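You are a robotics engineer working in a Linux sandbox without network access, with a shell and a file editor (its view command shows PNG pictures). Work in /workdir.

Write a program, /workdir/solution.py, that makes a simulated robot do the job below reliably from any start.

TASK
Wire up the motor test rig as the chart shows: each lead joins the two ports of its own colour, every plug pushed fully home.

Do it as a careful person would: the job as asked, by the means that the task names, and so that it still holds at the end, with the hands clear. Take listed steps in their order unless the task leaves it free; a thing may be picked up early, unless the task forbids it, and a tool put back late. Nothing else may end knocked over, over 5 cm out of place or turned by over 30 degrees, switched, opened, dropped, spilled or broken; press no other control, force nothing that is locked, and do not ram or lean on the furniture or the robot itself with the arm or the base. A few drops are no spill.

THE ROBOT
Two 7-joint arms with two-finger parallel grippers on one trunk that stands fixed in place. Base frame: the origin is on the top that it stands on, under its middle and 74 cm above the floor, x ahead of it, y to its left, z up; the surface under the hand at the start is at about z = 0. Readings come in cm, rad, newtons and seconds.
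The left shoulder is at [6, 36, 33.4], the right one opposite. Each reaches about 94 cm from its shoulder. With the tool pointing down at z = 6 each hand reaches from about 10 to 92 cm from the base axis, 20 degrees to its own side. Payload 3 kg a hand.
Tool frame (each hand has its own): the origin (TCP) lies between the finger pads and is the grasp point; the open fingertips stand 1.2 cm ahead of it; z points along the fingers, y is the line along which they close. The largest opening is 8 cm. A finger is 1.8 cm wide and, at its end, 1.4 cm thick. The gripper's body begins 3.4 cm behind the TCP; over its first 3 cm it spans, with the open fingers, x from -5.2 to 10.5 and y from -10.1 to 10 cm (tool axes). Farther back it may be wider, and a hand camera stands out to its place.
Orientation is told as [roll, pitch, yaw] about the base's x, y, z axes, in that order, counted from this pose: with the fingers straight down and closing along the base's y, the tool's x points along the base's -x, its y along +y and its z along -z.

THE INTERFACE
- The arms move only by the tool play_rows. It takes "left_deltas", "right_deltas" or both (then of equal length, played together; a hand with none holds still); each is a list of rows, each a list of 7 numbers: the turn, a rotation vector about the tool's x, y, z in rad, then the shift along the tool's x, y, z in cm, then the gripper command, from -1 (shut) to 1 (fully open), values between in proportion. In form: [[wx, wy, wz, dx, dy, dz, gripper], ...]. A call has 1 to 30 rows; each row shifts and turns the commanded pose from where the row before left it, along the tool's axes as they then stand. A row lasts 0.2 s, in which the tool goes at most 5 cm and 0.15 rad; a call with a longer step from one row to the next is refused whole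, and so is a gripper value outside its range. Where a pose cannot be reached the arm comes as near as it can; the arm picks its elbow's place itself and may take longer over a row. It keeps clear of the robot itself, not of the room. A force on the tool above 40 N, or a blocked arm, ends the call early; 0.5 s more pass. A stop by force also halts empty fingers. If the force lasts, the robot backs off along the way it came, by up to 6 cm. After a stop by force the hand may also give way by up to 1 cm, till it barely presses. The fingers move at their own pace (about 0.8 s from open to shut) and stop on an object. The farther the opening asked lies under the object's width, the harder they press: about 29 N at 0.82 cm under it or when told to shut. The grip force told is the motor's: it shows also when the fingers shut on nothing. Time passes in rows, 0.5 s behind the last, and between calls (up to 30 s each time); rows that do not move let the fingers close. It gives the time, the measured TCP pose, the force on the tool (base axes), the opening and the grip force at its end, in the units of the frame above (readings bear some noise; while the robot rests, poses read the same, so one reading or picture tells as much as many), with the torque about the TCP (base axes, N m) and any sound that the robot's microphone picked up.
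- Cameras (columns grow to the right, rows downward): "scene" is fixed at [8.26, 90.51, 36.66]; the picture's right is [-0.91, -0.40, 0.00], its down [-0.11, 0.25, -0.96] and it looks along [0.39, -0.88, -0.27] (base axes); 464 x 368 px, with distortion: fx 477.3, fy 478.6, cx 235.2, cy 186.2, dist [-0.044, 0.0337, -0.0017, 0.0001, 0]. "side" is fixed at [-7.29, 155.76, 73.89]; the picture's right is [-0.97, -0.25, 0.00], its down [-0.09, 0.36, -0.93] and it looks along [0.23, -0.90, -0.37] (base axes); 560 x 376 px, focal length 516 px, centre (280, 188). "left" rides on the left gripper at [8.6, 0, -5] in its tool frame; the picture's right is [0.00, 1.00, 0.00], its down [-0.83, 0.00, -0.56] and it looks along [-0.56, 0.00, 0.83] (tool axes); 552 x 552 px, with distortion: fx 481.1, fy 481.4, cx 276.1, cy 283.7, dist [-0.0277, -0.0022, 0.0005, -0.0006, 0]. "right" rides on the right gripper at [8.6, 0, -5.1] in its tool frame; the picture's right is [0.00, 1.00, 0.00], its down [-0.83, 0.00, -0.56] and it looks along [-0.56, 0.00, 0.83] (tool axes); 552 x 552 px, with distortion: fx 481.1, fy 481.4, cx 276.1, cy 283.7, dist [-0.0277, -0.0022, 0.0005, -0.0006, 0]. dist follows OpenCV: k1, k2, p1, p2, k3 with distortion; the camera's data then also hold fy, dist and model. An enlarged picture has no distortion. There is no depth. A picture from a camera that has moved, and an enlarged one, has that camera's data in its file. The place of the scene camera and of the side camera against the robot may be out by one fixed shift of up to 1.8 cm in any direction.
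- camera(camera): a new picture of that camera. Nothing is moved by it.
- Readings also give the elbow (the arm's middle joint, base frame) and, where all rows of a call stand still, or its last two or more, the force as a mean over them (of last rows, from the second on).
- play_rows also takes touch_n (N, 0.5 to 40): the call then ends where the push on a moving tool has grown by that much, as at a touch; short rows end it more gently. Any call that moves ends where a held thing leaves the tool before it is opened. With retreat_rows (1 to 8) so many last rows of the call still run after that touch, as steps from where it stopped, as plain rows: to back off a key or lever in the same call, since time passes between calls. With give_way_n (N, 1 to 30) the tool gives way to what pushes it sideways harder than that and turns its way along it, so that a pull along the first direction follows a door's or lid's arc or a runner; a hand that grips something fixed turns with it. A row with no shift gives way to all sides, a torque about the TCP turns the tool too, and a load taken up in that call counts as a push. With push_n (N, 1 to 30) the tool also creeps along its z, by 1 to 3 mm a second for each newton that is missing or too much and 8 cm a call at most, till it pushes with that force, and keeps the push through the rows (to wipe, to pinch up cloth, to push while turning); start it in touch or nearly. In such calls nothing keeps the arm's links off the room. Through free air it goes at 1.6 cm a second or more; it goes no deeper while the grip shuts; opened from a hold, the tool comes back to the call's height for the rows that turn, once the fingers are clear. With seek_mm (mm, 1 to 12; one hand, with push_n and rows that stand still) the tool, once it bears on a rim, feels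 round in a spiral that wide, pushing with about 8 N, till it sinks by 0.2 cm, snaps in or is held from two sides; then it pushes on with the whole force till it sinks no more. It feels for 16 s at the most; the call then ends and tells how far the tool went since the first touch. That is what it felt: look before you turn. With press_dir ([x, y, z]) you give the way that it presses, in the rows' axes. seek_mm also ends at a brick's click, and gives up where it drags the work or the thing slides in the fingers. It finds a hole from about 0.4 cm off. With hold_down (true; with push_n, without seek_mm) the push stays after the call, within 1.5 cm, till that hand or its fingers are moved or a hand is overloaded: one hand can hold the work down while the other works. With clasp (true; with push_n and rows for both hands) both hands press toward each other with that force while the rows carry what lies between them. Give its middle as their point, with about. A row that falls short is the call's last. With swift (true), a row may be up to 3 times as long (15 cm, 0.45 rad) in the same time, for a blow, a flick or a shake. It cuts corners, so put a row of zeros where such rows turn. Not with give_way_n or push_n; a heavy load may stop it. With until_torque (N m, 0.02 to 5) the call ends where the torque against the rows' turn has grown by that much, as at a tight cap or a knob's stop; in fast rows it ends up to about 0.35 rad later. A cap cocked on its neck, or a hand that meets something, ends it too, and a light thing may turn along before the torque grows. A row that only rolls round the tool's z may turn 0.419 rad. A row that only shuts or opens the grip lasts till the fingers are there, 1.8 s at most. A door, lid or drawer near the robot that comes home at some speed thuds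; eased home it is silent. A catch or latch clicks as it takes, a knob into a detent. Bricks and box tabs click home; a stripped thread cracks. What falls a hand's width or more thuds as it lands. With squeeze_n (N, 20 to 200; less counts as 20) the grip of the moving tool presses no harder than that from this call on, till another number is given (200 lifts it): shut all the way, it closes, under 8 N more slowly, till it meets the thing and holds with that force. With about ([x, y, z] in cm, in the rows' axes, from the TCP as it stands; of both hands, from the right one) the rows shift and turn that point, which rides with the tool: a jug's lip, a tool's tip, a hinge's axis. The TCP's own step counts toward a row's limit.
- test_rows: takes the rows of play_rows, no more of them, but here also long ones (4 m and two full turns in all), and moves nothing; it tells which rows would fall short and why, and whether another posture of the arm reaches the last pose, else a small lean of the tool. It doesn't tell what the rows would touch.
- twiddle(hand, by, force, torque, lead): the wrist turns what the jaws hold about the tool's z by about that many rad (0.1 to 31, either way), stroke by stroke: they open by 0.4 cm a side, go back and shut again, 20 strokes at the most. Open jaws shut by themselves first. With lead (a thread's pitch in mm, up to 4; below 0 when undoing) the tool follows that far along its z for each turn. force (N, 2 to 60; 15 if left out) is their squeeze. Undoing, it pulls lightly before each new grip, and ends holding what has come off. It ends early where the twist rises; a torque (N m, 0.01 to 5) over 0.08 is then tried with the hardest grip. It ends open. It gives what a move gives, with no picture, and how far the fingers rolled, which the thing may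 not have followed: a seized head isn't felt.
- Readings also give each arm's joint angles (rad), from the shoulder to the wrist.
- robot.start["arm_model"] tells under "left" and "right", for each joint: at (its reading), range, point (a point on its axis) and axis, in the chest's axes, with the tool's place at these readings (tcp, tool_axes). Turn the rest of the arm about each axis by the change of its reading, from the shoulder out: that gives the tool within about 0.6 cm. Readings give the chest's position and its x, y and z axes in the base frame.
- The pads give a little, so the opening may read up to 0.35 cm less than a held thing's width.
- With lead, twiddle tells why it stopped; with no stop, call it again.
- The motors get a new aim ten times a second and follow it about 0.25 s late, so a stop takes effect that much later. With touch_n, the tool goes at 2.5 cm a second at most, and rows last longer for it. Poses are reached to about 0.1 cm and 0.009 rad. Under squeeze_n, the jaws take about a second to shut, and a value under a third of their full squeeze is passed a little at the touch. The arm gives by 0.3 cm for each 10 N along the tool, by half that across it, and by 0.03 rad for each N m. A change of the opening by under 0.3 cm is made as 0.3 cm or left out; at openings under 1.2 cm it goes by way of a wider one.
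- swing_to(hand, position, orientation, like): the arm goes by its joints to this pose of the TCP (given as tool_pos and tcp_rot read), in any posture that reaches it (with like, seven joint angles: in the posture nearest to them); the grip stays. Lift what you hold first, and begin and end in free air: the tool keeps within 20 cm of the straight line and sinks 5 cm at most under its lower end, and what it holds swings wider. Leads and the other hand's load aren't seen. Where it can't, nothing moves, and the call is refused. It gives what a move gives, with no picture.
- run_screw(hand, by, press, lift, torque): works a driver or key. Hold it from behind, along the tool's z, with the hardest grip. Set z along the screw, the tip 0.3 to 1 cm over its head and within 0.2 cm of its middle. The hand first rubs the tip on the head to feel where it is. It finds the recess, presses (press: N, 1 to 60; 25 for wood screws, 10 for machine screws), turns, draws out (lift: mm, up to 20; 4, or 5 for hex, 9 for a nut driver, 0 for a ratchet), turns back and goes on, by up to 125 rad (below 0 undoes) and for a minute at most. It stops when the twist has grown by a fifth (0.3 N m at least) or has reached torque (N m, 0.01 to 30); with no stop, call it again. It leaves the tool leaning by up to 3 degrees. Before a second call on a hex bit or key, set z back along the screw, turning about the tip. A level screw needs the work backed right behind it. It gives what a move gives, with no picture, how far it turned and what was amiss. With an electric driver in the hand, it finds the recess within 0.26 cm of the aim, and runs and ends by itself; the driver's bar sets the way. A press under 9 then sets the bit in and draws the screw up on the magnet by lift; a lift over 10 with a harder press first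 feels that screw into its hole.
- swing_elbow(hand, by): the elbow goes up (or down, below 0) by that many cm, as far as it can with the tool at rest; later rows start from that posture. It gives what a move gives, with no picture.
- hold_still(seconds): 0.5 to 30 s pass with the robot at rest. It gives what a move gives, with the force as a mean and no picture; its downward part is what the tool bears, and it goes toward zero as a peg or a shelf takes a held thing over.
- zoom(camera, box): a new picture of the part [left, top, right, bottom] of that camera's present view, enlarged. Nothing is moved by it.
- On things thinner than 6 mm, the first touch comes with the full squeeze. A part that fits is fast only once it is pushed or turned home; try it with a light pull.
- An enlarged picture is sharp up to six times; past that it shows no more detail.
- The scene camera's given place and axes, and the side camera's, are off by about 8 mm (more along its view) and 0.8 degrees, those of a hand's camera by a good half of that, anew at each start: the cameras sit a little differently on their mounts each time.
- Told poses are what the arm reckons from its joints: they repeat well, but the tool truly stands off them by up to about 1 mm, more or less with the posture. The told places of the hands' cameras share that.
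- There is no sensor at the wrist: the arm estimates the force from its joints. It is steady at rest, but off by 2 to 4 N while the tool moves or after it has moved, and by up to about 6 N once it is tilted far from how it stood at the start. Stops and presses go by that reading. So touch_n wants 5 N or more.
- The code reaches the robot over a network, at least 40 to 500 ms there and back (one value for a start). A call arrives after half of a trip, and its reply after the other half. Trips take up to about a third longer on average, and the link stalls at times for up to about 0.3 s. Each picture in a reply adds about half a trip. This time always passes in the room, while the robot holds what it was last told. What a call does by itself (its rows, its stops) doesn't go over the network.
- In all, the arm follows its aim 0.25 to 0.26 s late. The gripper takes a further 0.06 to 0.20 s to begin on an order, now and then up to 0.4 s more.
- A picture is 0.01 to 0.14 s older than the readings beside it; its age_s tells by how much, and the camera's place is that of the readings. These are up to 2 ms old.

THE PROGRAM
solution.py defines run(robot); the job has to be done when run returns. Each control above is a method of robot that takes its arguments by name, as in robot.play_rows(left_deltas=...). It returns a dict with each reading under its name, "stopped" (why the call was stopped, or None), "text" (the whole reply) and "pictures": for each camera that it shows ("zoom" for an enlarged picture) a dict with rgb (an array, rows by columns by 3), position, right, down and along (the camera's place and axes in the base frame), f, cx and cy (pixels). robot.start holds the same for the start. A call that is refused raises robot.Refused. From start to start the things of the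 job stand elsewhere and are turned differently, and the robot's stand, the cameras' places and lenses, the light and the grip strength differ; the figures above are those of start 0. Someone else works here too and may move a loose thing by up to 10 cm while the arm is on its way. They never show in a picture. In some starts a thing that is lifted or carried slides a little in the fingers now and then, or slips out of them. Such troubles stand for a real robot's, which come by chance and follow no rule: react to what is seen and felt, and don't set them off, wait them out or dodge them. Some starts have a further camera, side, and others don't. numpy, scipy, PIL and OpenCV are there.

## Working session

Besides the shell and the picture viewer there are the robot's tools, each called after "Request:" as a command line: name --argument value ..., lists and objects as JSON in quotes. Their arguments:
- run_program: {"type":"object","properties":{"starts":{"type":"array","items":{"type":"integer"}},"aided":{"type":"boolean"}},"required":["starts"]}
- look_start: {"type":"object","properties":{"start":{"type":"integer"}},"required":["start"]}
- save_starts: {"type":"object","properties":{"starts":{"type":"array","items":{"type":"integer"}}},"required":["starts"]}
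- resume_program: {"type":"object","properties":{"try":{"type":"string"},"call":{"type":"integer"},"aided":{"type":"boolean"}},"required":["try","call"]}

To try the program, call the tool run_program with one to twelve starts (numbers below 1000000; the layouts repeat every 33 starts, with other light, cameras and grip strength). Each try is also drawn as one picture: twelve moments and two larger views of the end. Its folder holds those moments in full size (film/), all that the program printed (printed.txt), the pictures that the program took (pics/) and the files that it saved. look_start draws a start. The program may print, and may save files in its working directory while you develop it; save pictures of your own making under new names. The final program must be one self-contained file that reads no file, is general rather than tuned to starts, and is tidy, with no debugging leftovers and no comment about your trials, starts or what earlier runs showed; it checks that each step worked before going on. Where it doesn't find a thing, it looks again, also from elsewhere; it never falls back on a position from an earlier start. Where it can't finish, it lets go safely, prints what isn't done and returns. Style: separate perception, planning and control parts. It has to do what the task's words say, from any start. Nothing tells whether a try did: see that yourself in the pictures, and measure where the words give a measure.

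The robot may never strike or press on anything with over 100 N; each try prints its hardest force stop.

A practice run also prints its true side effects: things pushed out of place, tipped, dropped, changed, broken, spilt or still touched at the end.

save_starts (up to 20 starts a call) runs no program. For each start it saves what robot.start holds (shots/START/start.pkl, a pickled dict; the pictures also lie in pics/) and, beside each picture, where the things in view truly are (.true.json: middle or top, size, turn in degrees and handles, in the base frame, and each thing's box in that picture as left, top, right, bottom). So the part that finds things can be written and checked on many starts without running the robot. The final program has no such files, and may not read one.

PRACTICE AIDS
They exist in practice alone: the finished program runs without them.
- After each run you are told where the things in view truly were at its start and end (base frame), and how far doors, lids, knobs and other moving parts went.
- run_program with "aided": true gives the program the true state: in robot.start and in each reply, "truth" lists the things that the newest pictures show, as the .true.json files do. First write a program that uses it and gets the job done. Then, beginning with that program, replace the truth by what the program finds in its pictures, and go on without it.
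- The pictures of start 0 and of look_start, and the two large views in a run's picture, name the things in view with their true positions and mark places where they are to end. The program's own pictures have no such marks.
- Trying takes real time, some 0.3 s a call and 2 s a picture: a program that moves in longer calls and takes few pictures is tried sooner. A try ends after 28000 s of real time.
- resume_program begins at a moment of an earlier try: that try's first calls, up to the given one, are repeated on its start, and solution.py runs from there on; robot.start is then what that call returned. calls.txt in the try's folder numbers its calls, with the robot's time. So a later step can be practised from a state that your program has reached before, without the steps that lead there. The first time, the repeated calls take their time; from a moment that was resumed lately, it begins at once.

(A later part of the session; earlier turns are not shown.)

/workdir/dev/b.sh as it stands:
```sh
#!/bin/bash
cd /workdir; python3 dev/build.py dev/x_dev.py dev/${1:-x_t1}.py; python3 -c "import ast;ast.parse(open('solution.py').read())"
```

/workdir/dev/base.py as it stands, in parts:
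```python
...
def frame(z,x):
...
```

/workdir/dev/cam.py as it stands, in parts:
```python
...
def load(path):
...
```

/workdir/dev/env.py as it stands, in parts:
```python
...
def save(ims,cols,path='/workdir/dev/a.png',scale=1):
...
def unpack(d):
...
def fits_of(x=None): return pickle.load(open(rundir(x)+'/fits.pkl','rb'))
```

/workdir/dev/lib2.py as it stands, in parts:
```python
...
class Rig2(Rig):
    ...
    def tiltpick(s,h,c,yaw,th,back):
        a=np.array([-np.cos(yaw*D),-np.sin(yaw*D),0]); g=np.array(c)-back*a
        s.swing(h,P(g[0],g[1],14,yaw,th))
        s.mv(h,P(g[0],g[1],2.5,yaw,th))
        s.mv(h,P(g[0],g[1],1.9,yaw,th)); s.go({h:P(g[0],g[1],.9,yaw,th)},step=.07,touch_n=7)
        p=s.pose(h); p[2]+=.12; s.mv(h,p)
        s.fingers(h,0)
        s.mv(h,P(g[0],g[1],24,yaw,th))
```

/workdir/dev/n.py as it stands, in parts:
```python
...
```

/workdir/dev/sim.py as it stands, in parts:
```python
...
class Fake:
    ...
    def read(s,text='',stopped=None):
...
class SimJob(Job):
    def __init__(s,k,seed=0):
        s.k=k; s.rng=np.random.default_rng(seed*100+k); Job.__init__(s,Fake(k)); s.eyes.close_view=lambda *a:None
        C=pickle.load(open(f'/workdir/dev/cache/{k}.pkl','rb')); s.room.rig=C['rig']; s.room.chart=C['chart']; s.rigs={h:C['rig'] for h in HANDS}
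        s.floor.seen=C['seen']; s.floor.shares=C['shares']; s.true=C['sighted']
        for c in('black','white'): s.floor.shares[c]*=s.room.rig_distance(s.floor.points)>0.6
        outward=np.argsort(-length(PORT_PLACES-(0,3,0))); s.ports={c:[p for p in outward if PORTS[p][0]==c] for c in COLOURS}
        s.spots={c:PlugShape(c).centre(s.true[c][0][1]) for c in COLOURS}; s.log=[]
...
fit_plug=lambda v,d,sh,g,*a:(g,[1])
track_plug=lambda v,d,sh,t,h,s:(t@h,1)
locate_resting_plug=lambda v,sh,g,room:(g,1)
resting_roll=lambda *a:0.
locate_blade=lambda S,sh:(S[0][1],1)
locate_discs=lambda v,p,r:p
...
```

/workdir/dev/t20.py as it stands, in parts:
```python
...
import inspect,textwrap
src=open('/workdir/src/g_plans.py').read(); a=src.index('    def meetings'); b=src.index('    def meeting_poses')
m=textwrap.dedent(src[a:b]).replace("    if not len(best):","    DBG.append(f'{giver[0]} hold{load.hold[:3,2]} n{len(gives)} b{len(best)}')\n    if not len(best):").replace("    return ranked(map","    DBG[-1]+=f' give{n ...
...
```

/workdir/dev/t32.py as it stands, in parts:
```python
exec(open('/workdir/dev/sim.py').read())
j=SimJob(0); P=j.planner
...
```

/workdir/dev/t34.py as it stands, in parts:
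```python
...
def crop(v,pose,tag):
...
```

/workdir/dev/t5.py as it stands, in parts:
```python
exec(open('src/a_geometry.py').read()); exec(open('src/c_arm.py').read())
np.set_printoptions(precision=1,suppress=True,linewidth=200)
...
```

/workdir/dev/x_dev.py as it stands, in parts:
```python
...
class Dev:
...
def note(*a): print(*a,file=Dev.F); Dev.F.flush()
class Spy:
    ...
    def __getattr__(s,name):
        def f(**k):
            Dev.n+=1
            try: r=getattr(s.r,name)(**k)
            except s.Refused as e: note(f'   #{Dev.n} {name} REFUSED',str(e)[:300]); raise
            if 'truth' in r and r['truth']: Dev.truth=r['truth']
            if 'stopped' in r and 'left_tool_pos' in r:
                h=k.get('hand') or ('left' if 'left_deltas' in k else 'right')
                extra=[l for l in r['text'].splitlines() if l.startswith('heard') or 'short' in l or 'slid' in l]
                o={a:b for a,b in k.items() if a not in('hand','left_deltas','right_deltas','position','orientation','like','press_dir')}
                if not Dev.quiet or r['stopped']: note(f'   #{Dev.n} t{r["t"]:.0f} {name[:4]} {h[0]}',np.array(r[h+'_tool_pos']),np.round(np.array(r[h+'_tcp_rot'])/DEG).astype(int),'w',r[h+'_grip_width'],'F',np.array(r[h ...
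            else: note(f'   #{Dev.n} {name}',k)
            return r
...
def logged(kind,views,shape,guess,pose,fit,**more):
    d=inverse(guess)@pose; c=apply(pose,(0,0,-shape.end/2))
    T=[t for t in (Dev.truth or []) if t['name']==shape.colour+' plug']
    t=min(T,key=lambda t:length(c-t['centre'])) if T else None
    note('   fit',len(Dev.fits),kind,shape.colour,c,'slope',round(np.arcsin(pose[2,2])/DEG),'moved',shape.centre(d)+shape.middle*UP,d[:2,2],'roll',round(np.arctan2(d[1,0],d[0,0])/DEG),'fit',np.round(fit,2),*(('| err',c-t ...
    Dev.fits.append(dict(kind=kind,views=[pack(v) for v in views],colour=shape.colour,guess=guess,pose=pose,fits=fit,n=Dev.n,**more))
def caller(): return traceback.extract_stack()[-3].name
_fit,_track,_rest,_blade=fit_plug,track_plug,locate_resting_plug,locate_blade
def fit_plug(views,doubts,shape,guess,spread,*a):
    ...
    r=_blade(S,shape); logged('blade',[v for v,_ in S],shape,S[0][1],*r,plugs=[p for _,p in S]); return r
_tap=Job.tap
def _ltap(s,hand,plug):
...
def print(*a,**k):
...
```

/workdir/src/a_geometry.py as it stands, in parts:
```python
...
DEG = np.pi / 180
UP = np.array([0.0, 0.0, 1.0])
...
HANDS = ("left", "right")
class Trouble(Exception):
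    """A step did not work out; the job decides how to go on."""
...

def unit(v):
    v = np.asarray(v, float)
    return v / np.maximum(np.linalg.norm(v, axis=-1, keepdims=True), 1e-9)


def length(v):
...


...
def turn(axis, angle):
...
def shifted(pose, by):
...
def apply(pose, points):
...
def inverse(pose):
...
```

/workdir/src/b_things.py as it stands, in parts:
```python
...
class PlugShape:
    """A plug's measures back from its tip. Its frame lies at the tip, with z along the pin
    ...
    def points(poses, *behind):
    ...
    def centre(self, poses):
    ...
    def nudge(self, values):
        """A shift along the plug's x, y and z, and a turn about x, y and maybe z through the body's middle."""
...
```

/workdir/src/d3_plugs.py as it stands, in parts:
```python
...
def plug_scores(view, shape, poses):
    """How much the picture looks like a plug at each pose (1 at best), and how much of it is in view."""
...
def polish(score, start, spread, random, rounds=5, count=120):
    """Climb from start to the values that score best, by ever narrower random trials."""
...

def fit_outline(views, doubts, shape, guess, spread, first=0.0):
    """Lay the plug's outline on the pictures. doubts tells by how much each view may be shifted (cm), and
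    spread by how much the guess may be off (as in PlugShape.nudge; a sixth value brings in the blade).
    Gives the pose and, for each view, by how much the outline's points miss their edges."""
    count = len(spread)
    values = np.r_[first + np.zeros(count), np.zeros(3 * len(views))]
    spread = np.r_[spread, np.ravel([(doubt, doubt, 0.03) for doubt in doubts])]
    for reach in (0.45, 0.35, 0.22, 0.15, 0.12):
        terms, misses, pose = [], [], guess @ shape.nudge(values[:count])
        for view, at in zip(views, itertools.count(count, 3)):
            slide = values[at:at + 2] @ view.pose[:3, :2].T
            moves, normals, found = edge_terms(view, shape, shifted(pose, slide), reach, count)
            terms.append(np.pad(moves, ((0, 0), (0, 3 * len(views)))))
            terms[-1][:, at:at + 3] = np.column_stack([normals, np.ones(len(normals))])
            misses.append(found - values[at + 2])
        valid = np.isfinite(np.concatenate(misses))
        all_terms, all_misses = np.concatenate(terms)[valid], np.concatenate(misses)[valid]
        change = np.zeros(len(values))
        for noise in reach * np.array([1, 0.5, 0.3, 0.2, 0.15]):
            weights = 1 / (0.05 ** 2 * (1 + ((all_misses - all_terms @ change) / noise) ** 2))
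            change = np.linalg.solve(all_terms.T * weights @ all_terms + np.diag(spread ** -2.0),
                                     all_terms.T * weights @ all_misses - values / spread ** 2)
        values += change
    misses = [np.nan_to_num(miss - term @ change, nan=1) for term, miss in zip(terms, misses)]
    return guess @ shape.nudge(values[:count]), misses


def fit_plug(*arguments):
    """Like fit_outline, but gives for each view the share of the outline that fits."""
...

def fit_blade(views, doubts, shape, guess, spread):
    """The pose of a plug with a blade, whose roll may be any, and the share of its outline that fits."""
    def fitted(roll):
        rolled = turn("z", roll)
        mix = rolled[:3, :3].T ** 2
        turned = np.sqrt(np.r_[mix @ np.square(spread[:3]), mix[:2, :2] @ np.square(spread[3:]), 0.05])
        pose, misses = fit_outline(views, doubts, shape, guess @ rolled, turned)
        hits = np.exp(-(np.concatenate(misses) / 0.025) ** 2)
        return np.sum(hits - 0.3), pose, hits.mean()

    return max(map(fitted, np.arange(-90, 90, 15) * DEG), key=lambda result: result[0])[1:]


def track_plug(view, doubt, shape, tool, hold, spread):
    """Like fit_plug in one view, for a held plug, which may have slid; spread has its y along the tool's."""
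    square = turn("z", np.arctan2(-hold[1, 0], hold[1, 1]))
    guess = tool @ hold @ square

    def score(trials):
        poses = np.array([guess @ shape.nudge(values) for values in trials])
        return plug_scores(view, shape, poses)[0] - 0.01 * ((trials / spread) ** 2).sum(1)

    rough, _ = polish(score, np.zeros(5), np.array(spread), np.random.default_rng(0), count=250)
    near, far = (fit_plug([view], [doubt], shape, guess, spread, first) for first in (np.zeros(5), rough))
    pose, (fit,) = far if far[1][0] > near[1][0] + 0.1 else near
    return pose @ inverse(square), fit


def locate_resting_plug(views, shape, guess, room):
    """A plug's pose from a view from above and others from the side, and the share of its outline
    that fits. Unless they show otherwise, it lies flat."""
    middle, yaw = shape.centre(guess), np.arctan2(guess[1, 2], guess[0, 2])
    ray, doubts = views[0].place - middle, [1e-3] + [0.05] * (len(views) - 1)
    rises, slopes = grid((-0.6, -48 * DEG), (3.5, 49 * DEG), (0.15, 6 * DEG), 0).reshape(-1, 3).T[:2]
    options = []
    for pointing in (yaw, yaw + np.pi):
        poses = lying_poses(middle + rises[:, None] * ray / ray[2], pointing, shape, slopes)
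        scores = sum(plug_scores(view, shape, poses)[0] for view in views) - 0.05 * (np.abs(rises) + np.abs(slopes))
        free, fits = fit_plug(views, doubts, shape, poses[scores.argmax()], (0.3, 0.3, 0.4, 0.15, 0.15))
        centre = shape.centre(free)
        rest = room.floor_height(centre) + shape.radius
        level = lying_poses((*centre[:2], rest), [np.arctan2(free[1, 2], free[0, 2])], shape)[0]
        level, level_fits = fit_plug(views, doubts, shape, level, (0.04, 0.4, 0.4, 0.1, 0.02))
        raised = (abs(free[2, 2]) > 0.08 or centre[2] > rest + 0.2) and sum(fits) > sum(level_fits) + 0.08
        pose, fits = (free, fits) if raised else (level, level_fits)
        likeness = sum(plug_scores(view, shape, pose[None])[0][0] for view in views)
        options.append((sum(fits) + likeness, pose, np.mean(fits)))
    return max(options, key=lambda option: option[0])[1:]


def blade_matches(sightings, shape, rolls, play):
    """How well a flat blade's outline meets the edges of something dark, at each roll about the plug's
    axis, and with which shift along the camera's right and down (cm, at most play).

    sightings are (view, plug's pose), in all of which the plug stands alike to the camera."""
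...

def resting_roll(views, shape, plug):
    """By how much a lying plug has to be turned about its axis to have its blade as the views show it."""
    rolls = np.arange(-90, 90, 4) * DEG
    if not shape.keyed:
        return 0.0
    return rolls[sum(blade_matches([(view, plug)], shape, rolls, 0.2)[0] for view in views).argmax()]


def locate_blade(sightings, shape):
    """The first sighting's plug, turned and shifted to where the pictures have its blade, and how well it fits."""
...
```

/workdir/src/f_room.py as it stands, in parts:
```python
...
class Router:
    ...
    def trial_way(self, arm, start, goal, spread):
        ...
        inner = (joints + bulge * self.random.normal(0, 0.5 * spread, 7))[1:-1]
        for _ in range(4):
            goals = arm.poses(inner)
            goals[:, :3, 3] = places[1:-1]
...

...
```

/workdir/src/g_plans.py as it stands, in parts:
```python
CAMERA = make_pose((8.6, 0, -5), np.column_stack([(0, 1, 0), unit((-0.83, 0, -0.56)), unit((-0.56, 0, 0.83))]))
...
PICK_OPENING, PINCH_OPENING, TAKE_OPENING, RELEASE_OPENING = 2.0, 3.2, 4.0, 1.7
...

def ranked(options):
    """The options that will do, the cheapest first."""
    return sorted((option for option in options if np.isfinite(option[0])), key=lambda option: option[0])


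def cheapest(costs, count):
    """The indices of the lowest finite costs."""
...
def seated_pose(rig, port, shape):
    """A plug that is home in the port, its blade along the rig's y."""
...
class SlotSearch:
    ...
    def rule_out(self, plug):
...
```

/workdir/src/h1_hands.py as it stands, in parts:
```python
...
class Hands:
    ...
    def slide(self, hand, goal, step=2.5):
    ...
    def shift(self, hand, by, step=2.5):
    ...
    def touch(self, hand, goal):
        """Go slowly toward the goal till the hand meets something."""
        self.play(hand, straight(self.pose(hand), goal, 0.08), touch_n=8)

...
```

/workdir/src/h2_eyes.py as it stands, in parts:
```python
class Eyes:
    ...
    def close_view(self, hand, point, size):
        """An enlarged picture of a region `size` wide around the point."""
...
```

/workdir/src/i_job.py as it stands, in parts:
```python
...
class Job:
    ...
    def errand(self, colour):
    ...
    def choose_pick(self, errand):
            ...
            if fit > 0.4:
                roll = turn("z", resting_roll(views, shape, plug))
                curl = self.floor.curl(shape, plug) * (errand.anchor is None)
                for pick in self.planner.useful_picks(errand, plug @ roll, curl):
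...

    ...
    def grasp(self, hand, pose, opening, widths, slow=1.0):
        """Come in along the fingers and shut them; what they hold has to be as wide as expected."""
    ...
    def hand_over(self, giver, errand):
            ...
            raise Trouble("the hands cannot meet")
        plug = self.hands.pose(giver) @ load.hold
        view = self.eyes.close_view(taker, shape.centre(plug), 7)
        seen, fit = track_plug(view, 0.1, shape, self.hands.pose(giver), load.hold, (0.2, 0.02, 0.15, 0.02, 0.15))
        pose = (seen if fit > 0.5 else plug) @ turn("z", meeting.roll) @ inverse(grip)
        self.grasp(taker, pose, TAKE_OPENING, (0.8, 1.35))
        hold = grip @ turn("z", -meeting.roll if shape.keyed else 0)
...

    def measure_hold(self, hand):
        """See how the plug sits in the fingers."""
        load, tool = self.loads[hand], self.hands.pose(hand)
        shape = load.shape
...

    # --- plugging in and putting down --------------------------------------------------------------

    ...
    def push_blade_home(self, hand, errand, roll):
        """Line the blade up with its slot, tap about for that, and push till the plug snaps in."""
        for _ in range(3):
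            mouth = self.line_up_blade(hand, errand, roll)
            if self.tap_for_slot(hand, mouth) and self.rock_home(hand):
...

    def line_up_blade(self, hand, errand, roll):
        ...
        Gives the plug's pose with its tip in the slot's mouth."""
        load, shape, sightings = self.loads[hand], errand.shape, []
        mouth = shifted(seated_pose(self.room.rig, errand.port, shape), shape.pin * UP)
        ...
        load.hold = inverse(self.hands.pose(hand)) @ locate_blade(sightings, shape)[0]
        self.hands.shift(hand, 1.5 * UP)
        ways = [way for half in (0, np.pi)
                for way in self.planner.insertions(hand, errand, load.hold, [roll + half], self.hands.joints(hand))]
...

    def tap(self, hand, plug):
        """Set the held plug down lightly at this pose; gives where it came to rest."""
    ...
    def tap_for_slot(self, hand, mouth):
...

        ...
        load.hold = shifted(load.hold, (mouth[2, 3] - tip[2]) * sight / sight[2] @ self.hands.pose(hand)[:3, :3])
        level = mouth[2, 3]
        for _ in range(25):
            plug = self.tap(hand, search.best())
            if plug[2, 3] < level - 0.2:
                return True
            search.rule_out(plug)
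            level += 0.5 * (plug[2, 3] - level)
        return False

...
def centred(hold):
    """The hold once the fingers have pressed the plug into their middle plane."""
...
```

View /workdir/dev/a.png

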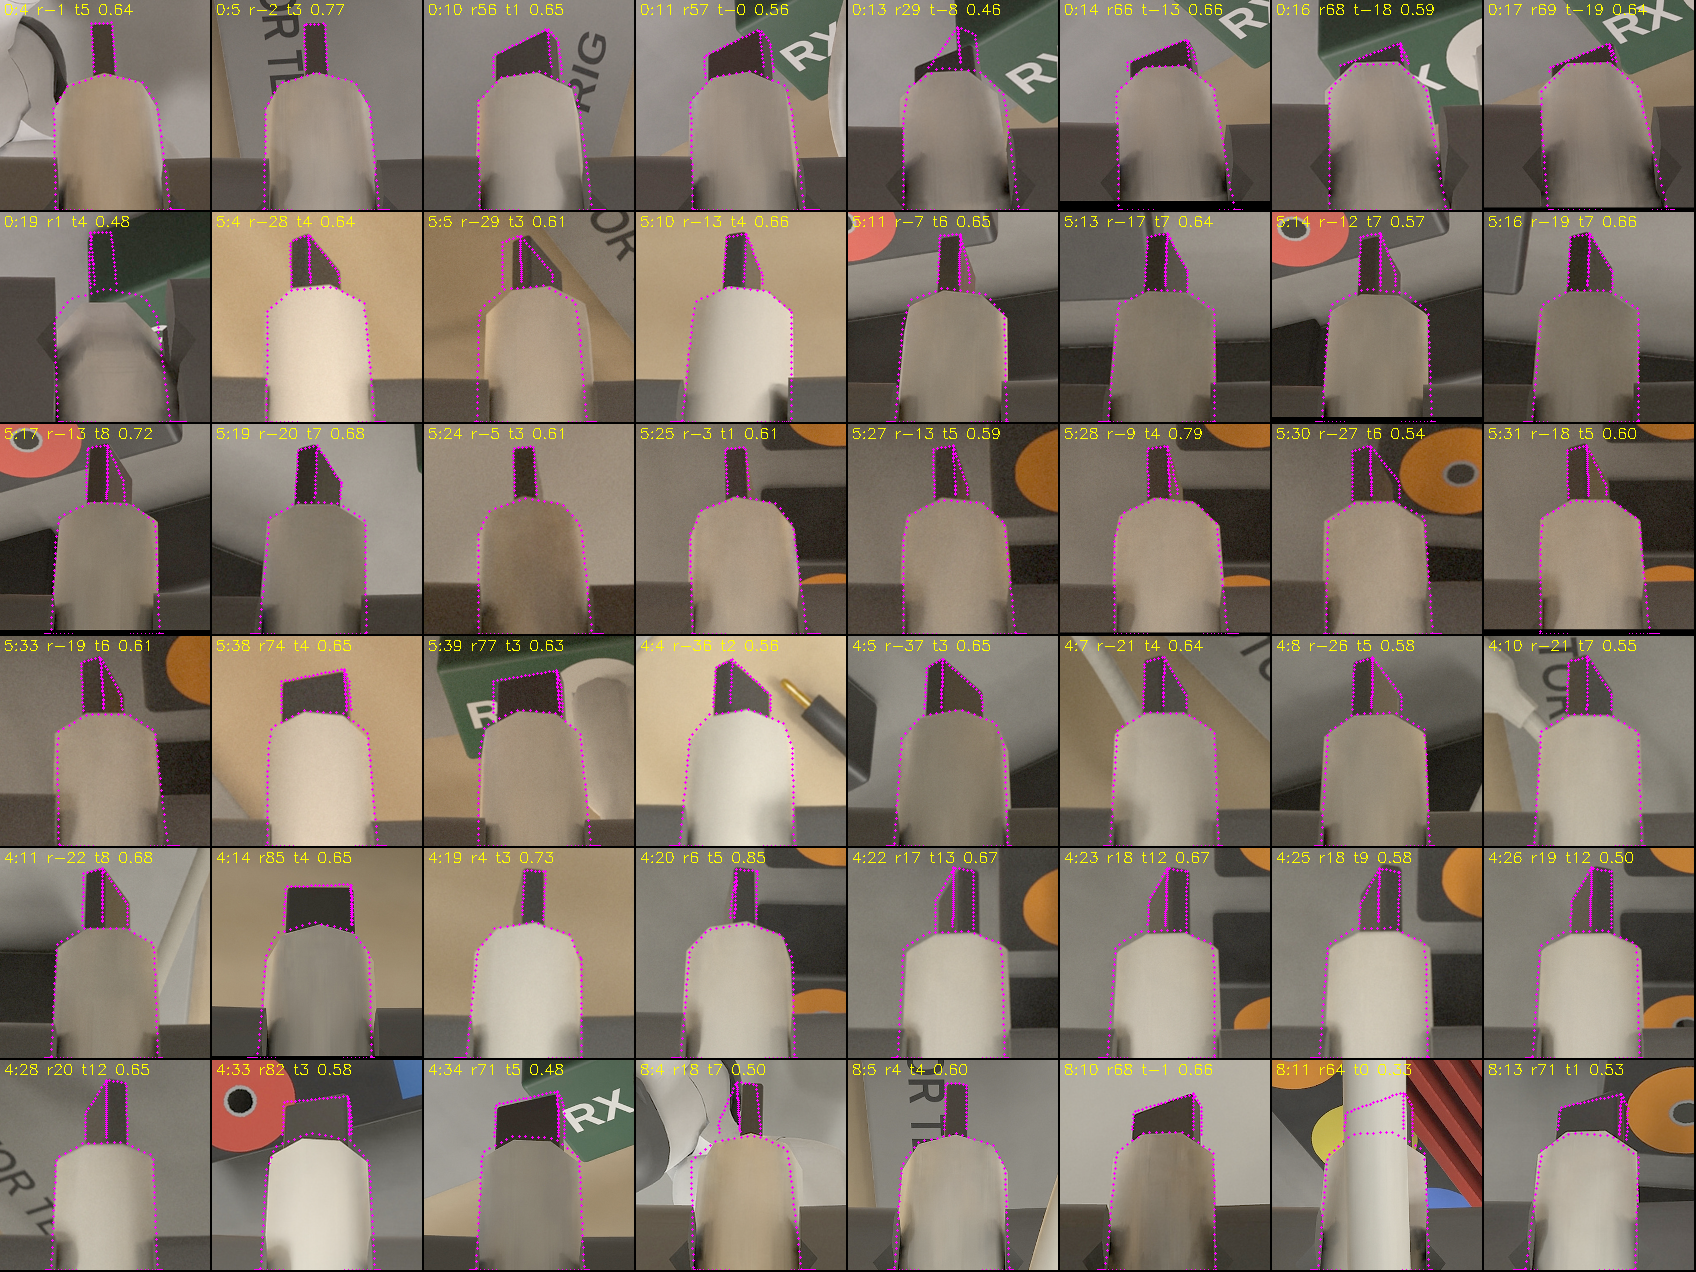

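```bash
cd /workdir && python3 - <<'EOF'
p='src/d3_plugs.py'; s=open(p).read()
s=s.replace("spread, first=0.0):","spread, first=0.0, reaches=(0.45, 0.35, 0.22, 0.15, 0.12)):").replace("for reach in (0.45, 0.35, 0.22, 0.15, 0.12):","for reach in reaches:")
a=s.index("    def fitted(roll):"); b=s.index("def track_plug")
s=s[:a]+'''    def fitted(start, *steps):
        mix = (inverse(start) @ guess)[:3, :3] ** 2
        turned = np.sqrt(np.r_[mix @ np.square(spread[:3]), mix[:2, :2] @ np.square(spread[3:]), 0.05])
        pose, misses = fit_outline(views, doubts, shape, start, turned, *steps)
        hits = np.exp(-(np.concatenate(misses) / 0.025) ** 2)
        return np.sum(hits - BIAS), pose, hits.mean()

    def best(results):
        return max(results, key=lambda result: result[0])[1:]

    rough, _ = best(fitted(guess @ turn("z", roll)) for roll in np.arange(-90, 90, 15) * DEG)
    return best(fitted(rough @ turn("z", roll), 0.0, FINE) for roll in np.arange(-45, 46, 5) * DEG)


'''+s[b:]
s=s.replace("def fit_blade(","BIAS=0.2; FINE=(0.08,0.06,0.04)\ndef fit_blade(")
open(p,'w').write(s)
EOF
cat > dev/t35.py <<'EOF'
exec(open('/workdir/dev/env.py').read())
sh=PlugShape('white')
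G={'046_start0':[(4,5),(10,11),(13,14),(16,17)],'046_start5':[(4,5),(10,11),(13,14),(16,17),(24,25),(27,28),(30,31),(38,39)],'046_start4':[(4,5),(7,8),(10,11),(19,20),(22,23),(25,26),(33,34)],'046_start8':[(4,5),(10,11),(13,14)],'046_start9':[(4,5),(10,11),(13,14),(16,17),(24,25)]}
D=[]
for x,L in G.items():
    F=fits_of(x)
    for pair in L:
        V=[]
        for i in pair:
            f=F[i]; W=[unpack(d) for d in f['views']]
            hand=min(HANDS,key=lambda h:length((f['views'][0]['tools'][h][0]@CAMERA-W[0].pose)[:3,3]))
            for v,d in zip(W,f['views']): v.pose=inverse(d['tools'][hand][0])@v.pose
            V+=W
            if i==pair[0]: g=centred(inverse(f['views'][0]['tools'][hand][0])@f['guess']); g=g@turn("z", np.arctan2(-g[1, 0], g[1, 1]))
        D.append((x[-1]+':'+str(pair[0]),V,g))
ro=lambda p:round((np.arctan2(p[1,0],p[0,0])/DEG+90)%180-90)
def ev(doubt=.02,sp=(.25,.15,.25,.03,.15)):
    out=[]
    for n,V,g in D:
        R=[fit_blade(W,[doubt]*len(W),sh,g,sp) for W in [[v] for v in V]+[V[1:]]]
        out.append(f'{n:5}'+' '.join(f'{ro(p):4d}/{p[0,2]/DEG:3.0f}/{f*10:.0f}' for p,f in R))
    print('\n'.join(a+'  |  '+b for a,b in zip(out[::2],out[1::2]+[''])))
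if __name__=='__main__': ev()
EOF
python3 dev/t35.py
```

```text
0:4     0/  5/7    1/  2/8    0/  3/8   -7/  3/8   -7/  3/8  |  0:10   56/  0/8   57/  1/7   55/  0/8   65/ -6/5   56/  0/7
0:13   71/-12/7   74/-13/7   65/-12/8   69/-12/8   65/-12/7  |  0:16   70/-18/8  -43/ -3/6   73/-18/8   72/-18/8   70/-19/8
5:4   -28/  4/7  -31/  4/7  -31/  2/8  -29/  4/7  -27/  3/7  |  5:10  -14/  5/7  -13/  3/7  -14/  5/8   21/ 17/5  -12/  5/7
5:13  -15/  8/7  -25/  8/7  -18/  8/8  -11/  8/6  -19/  6/7  |  5:16  -22/  8/7  -12/  8/7  -22/  8/8   18/  9/6  -21/  8/7
5:24    6/  4/7   -8/  1/8    1/  1/8   -6/  1/8    1/ -1/7  |  5:27  -11/  5/7  -11/  5/8   -6/  4/8   -6/  3/8  -10/  3/7
5:30  -17/  6/7  -18/  5/7  -18/  6/8  -15/  3/7  -17/  5/7  |  5:38   70/  4/8   75/  3/7   70/  3/7   77/  4/8   74/  3/7
4:4   -40/  2/6  -33/  4/7  -38/  2/8  -38/  2/8  -36/  3/7  |  4:7   -21/  5/8  -24/  5/8  -25/  5/8  -32/  8/7  -22/  6/7
4:10  -18/  8/7  -23/  8/7  -21/  9/8  -24/  9/7  -23/  9/7  |  4:19    7/  3/8    6/  5/8    5/  4/8    6/  4/8    5/  4/8
4:22   19/ 14/8   19/  7/7   20/ 14/8   19/ 13/8   18/ 13/8  |  4:25   21/ 15/8   20/ 13/8   19/ 14/8   20/ 15/8   19/ 15/8
4:33   75/  3/6   68/  6/7   65/  5/7   72/  5/7   71/  5/6  |  8:4    15/  8/6   -1/  4/8    6/  5/8  -42/ -3/5    6/  4/6
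8:10   71/ -1/8   58/ -3/5  -82/  0/6    8/  2/5   80/ -2/5  |  8:13   64/  2/7   63/  1/8   66/  1/8   64/  1/7   64/  1/7
9:4   -32/  5/7  -32/  3/7  -30/  3/8  -30/  4/8  -31/  3/8  |  9:10  -26/  4/7  -26/  3/8  -25/  2/8  -10/  3/7  -25/  2/7
9:13  -24/  5/8  -14/  4/8  -24/  4/8  -16/  4/7  -23/  4/7  |  9:16  -24/  5/8  -30/  7/7  -24/  5/8   -6/  6/6  -24/  5/7
9:24  -22/  3/7  -21/  2/8  -22/  3/8  -22/  3/8  -24/  2/8  |  
```

```bash
cd /workdir && cat > dev/t36.py <<'EOF'
exec(open('/workdir/dev/env.py').read())
sh=PlugShape('white'); ims=[]
exec(open('dev/t34.py').read().split('for x in sys.argv')[0].split('ims=[]')[1])
w=lambda a:round((a/DEG+90)%180-90)
for x in sys.argv[1:]:
    F=fits_of(x)
    for i,f in enumerate(F):
        if f['kind']=='rest' and [g['kind'] for g in F[i+1:i+5]]==['near','over','hold','blade']:
            V=[unpack(d) for d in f['views']]; old=resting_roll(V,sh,f['pose']); d=inverse(F[i+4]['guess'])@F[i+4]['pose']
            p,fit=fit_blade(V,[1e-3,.05][:len(V)],sh,f['pose'],(.05,.05,.05,.02,.02)); e=inverse(f['pose'])@p
            print(x[-1],i,len(V),'old',w(old),'final',w(old+np.arctan2(d[1,0],d[0,0])),'new',w(np.arctan2(e[1,0],e[0,0])),round(fit,2))
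            ims+=[crop(v,p,f'{x[-1]}:{i}') for v in V]
save(ims[:32],8)
EOF
python3 dev/t36.py 046_start{0,2,4,5,8,9}
```

```text
0 0 2 old 2 final -2 new -4 0.83
0 6 2 old -82 final 60 new 52 0.77
2 0 2 old 2 final -13 new -3 0.85
4 0 2 old -6 final 2 new -3 0.84
4 15 2 old 34 final 36 new 50 0.78
4 29 2 old 54 final 56 new 63 0.87
5 0 2 old 2 final 2 new 4 0.82
5 6 2 old -14 final -41 new -45 0.83
5 20 2 old -30 final -31 new -36 0.82
5 34 2 old -58 final -70 new -54 0.79
8 0 2 old -2 final -14 new 2 0.85
8 6 2 old 38 final 54 new 44 0.76
9 0 2 old -10 final 0 new -9 0.75
9 6 2 old -58 final -52 new -52 0.83
9 20 2 old -46 final -54 new -50 0.84
```

View /workdir/dev/a.png

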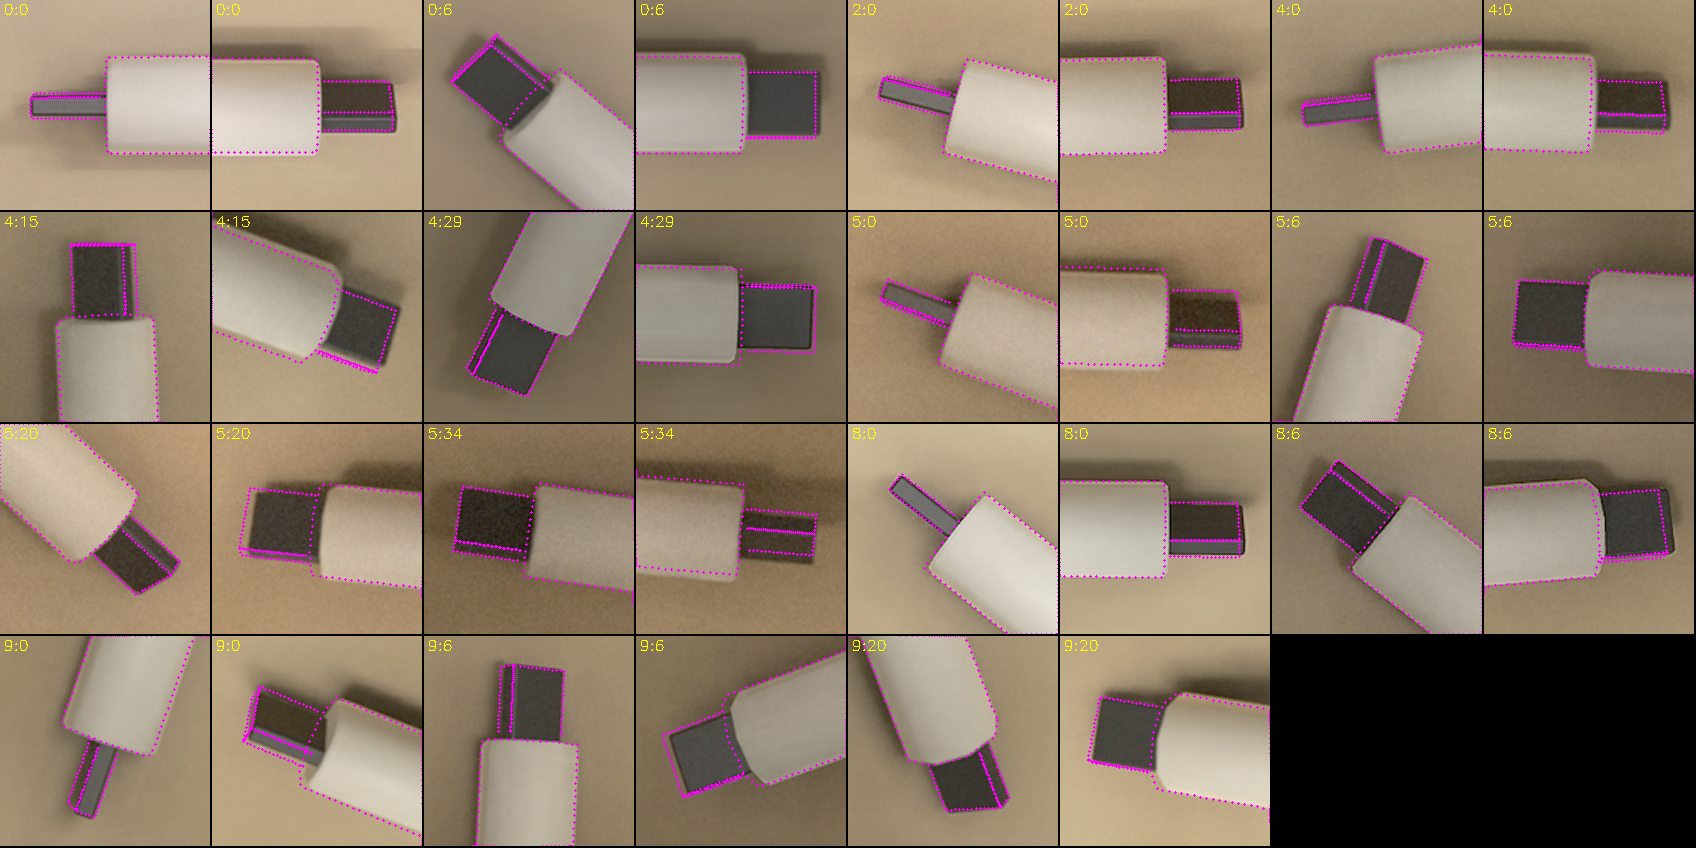

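```bash
cd /workdir && python3 - <<'EOF'
p='src/d3_plugs.py'; s=open(p).read()
s=s[:s.index('def blade_matches')].rstrip()+'\n'
a=s.index("BIAS=0.2"); b=s.index("def locate_resting_plug")
s=s[:a]+'''def fit_blade(views, doubts, shape, guess, spread):
    """The pose of a plug with a blade, whose roll may be any, and the share of its outline that fits."""
    def fitted(start, *steps):
        mix = (inverse(start) @ guess)[:3, :3] ** 2
        turned = np.sqrt(np.r_[mix @ np.square(spread[:3]), mix[:2, :2] @ np.square(spread[3:]), 0.05])
        pose, misses = fit_outline(views, doubts, shape, start, turned, *steps)
        hits = np.exp(-(np.concatenate(misses) / 0.025) ** 2)
        return -np.sum(hits - 0.2), pose, hits.mean()

    _, rough, _ = ranked(fitted(guess @ turn("z", roll)) for roll in np.arange(-90, 90, 15) * DEG)[0]
    return ranked(fitted(rough @ turn("z", roll), 0.0, (0.08, 0.06, 0.04))
                  for roll in np.arange(-45, 46, 5) * DEG)[0][1:]


def squared(hold):
    """The hold turned about the plug's axis till the plug's y lies along the tool's."""
    return hold @ turn("z", np.arctan2(-hold[1, 0], hold[1, 1]))


def track_plug(view, doubt, shape, hold, spread):
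    """Like fit_plug in one view, for a held plug, which may have slid; all is in the tool's frame."""
    guess = squared(hold)

    def score(trials):
        poses = np.array([guess @ shape.nudge(values) for values in trials])
        return plug_scores(view, shape, poses)[0] - 0.01 * ((trials / spread) ** 2).sum(1)

    rough, _ = polish(score, np.zeros(5), np.array(spread), np.random.default_rng(0), count=250)
    near, far = (fit_plug([view], [doubt], shape, guess, spread, first) for first in (0.0, rough))
    pose, (fit,) = far if far[1][0] > near[1][0] + 0.1 else near
    return pose @ inverse(guess) @ hold, fit


def track_blade(views, shape, hold):
    """Like fit_blade, for a held plug; of the two rolls that look alike, it keeps to the hold's."""
    seen, fit = fit_blade(views, [0.02] * len(views), shape, squared(hold), (0.25, 0.15, 0.25, 0.03, 0.15))
    return seen @ turn("z", np.pi * (seen[:3, 0] @ hold[:3, 0] < 0)), fit


'''+s[b:]
open(p,'w').write(s)

p='src/g_plans.py'; s=open(p).read()
t='''def ranked(options):
    """The options that will do, the cheapest first."""
    return sorted((option for option in options if np.isfinite(option[0])), key=lambda option: option[0])


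'''
s=s.replace(t,''); open(p,'w').write(s)
p='src/a_geometry.py'; s=open(p).read()
s=s.replace('def unit(v)',t+'def unit(v)'); open(p,'w').write(s)

p='src/h2_eyes.py'; s=open(p).read()
s+='''
    def grip_view(self, hand, holder, point, size):
        """A close view of what the holder has in its fingers; the point and the view are in that tool's frame."""
        tool = self.hands.pose(holder)
        view = self.close_view(hand, apply(tool, point), size)
        view.pose = inverse(tool) @ view.pose
        return view
'''
open(p,'w').write(s)

p='src/i_job.py'; s=open(p).read()
s=s.replace('''                roll = turn("z", resting_roll(views, shape, plug))
''','''                roll = turn("z", resting_roll(views, shape, plug) if shape.keyed else 0)
''')
a=s.index("        plug = self.hands.pose(giver) @ load.hold\n"); b=s.index("        self.grasp(taker, pose, TAKE_OPENING")
s=s[:a]+'''        view = self.eyes.grip_view(taker, giver, shape.centre(load.hold), 7)
        seen, fit = track_plug(view, 0.1, shape, load.hold, (0.2, 0.02, 0.15, 0.02, 0.15))
        pose = self.hands.pose(giver) @ (seen if fit > 0.5 else load.hold) @ turn("z", meeting.roll) @ inverse(grip)
'''+s[b:]
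a=s.index("        load, tool = self.loads[hand], self.hands.pose(hand)"); b=s.index("    # --- plugging in and putting down")
s=s[:a]+'''        load, shape = self.loads[hand], self.loads[hand].shape
        view = self.eyes.grip_view(hand, hand, shape.points(load.hold, 1.8)[0], 5)
        hold, fit = track_plug(view, 0.03, shape, load.hold, (0.25, 0.1, 0.25, 0.01, 0.1))
        if shape.keyed:
            blade, blade_fit = track_blade([view], shape, hold)
            hold = blade if blade_fit > 0.6 else hold
        if fit < 0.4 or hold[2, 2] < np.cos(22 * DEG):
            raise Trouble("the plug sits badly in the fingers")
        load.hold = centred(hold)

'''+s[b:]
a=s.index("        load, shape, sightings = self.loads[hand]"); b=s.index("        self.hands.shift(hand, 1.5 * UP)\n        ways")
s=s[:a]+'''        load, shape, views = self.loads[hand], errand.shape, []
        mouth = shifted(seated_pose(self.room.rig, errand.port, shape), shape.pin * UP)
        for height in (7.5, 5, 2.5):
            self.hands.slide(hand, shifted(mouth @ turn("z", roll) @ inverse(load.hold), height * UP))
            views.append(self.eyes.grip_view(hand, hand, load.hold[:3, 3], 4))
        hold, fit = track_blade(views, shape, load.hold)
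        load.hold = hold if fit > 0.58 else load.hold
'''+s[b:]
s=s.replace('''        level = mouth[2, 3]
        for _ in range(25):
            plug = self.tap(hand, search.best())
            if plug[2, 3] < level - 0.2:
                return True
            search.rule_out(plug)
            level += 0.5 * (plug[2, 3] - level)
''','''        for _ in range(9):
            plug = self.tap(hand, search.best())
            if plug[2, 3] < mouth[2, 3] - 0.22:
                return True
            search.rule_out(plug)
''').replace("        for _ in range(3):\n            mouth","        for _ in range(4):\n            mouth")
open(p,'w').write(s)
p='src/d3_plugs.py'; s=open(p).read()
s+='''

def resting_roll(views, shape, plug):
    """By how much a lying plug has to be turned about its axis to have its blade as the views show it."""
    seen, _ = fit_blade(views, [1e-3] + [0.05] * (len(views) - 1), shape, plug, (0.05, 0.05, 0.05, 0.02, 0.02))
    return np.arctan2(seen[:3, 0] @ plug[:3, 1], seen[:3, 0] @ plug[:3, 0])
'''
open(p,'w').write(s)
s=open('src/h1_hands.py').read().replace('touch_n=8','touch_n=7'); open('src/h1_hands.py','w').write(s)

s=open('dev/x_dev.py').read()
s=s.replace("locate_resting_plug,locate_blade","locate_resting_plug,track_blade")
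a=s.index("def track_plug("); b=s.index("def locate_resting_plug(views")
s=s[:a]+'''def track_plug(view,doubt,shape,hold,spread):
    r=_track(view,doubt,shape,hold,spread); logged('over' if caller()=='hand_over' else 'hold',[view],shape,hold,*r); return r
'''+s[b:]
a=s.index("def locate_blade("); b=s.index("_tap=Job.tap")
s=s[:a]+'''def track_blade(V,shape,hold):
    r=_blade(V,shape,hold); logged('blade',V,shape,hold,*r); return r
'''+s[b:]
s=s.replace("""    note('   fit',len(Dev.fits),kind,shape.colour,c,'slope',round(np.arcsin(pose[2,2])/DEG),""","""    held=kind in('hold','blade'); t=None if kind not in('rest','near') else t
    note('   fit',len(Dev.fits),kind,shape.colour,*(('tip',pose[:3,3],'tilt',np.round(pose[:2,2]/DEG),'abs',round((np.arctan2(pose[1,0],pose[0,0])/DEG+90)%180-90)) if held else (c,'slope',round(np.arcsin(pose[2,2])/DEG))),""")
s=s.replace("'like','press_dir')","'like','press_dir','about')")
open('dev/x_dev.py','w').write(s)
s=open('dev/sim.py').read()
s=s.replace("track_plug=lambda v,d,sh,t,h,s:(t@h,1)","track_plug=lambda v,d,sh,h,s:(h,1)").replace("locate_blade=lambda S,sh:(S[0][1],1)","track_blade=lambda V,sh,h:(h,1)").replace("s.eyes.close_view=lambda *a:None","s.eyes.close_view=s.eyes.grip_view=lambda *a:None")
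open('dev/sim.py','w').write(s)
EOF
grep -E "no useful|TROUBLE|fit [0-9]+ rest|> (connect|rearr|unplug)" runs/046_start{0,2,4}/log.txt | cut -c10-170
```

```text
start0/log.txt:> connect white>9 cpu 13
start0/log.txt:   fit 0 rest white [25.8  27.07  0.61] slope 0 moved [ 0.01 -0.05  0.1 ] [0.01 0.  ] roll 0 fit 0.87
start0/log.txt:> connect white>8 cpu 20
start0/log.txt:   fit 6 rest white [21.19  3.76  0.6 ] slope 0 moved [-0.   -0.03  0.06] [-0.    0.01] roll 0 fit 0.86
start0/log.txt:TROUBLE white lead: the plug did not snap in
start0/log.txt:> connect white>8 cpu 32
start0/log.txt:   fit 20 rest white [ 39.19 -18.24   0.59] slope 0 moved [-0.01  0.01  0.  ] [-0.    0.15] roll 0 fit 0.21
start0/log.txt:TROUBLE white lead: no plug can be taken where it lies
start0/log.txt:> rearrange white>8 cpu 34
start0/log.txt:> unplug white 9 cpu 34
start0/log.txt:TROUBLE white lead: the grasp missed
start2/log.txt:> connect white>9 cpu 13
start2/log.txt:   fit 0 rest white [24.65 26.19  0.59] slope 0 moved [-0.01 -0.04  0.08] [ 0.   -0.03] roll 0 fit 0.88
start2/log.txt:> connect white>8 cpu 21
start2/log.txt:   fit 9 rest white [23.96 -0.49  0.6 ] slope -1 moved [-0.   -0.01  0.14] [-0.02 -0.05] roll 0 fit 0.88
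start2/log.txt:   no useful pick; picks: 0 state 0
start2/log.txt:TROUBLE white lead: no plug can be taken where it lies
start2/log.txt:> rearrange white>8 cpu 23
start2/log.txt:> unplug white 9 cpu 23
start2/log.txt:> connect white>8 cpu 24
start2/log.txt:   fit 11 rest white [14.08  5.02  0.59] slope 0 moved [-0.01 -0.01  0.06] [ 0.   -0.01] roll 0 fit 0.9
start2/log.txt:   no useful pick; picks: 0 state 1
start2/log.txt:TROUBLE white lead: no plug can be taken where it lies
start2/log.txt:> rearrange white>8 cpu 26
start2/log.txt:> unplug white 9 cpu 26
start2/log.txt:> connect white>8 cpu 27
start2/log.txt:   fit 13 rest white [14.03  7.24  0.58] slope 0 moved [-0.02 -0.01 -0.02] [ 0.   -0.02] roll 0 fit 0.88
start2/log.txt:   no useful pick; picks: 0 state 2
start2/log.txt:TROUBLE white lead: no plug can be taken where it lies
start4/log.txt:> connect white>9 cpu 13
start4/log.txt:   fit 0 rest white [21.71 13.51  0.58] slope 0 moved [-0.02 -0.    0.09] [0.   0.04] roll 0 fit 0.89
start4/log.txt:> connect white>8 cpu 23
start4/log.txt:   fit 12 rest white [23.69 -7.36  0.59] slope 0 moved [-0.01 -0.04  0.09] [-0.   -0.13] roll 0 fit 0.89
start4/log.txt:   no useful pick; picks: 0 state 0
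start4/log.txt:   fit 13 rest white [35.55  9.43  1.13] slope 0 moved [ 0.03 -0.16  0.02] [0.   0.31] roll 0 fit 0.38
start4/log.txt:TROUBLE white lead: no plug can be taken where it lies
start4/log.txt:> rearrange white>8 cpu 25
start4/log.txt:> unplug white 9 cpu 25
start4/log.txt:> connect white>8 cpu 26
start4/log.txt:   fit 15 rest white [22.23 11.36  0.58] slope -1 moved [-0.02 -0.04  0.07] [-0.01 -0.01] roll 0 fit 0.89
start4/log.txt:TROUBLE white lead: the plug did not snap in
start4/log.txt:> connect white>8 cpu 36
start4/log.txt:   fit 29 rest white [20.23 -5.49  0.59] slope 0 moved [-0.01  0.   -0.07] [0.   0.02] roll 0 fit 0.9
```

```bash
cd /workdir && python3 dev/n.py "no useful|TROUBLE.*(taken|missed)" 046_start0 046_start2 046_start4 043_start1 043_start3
```

```text
(no output)
```

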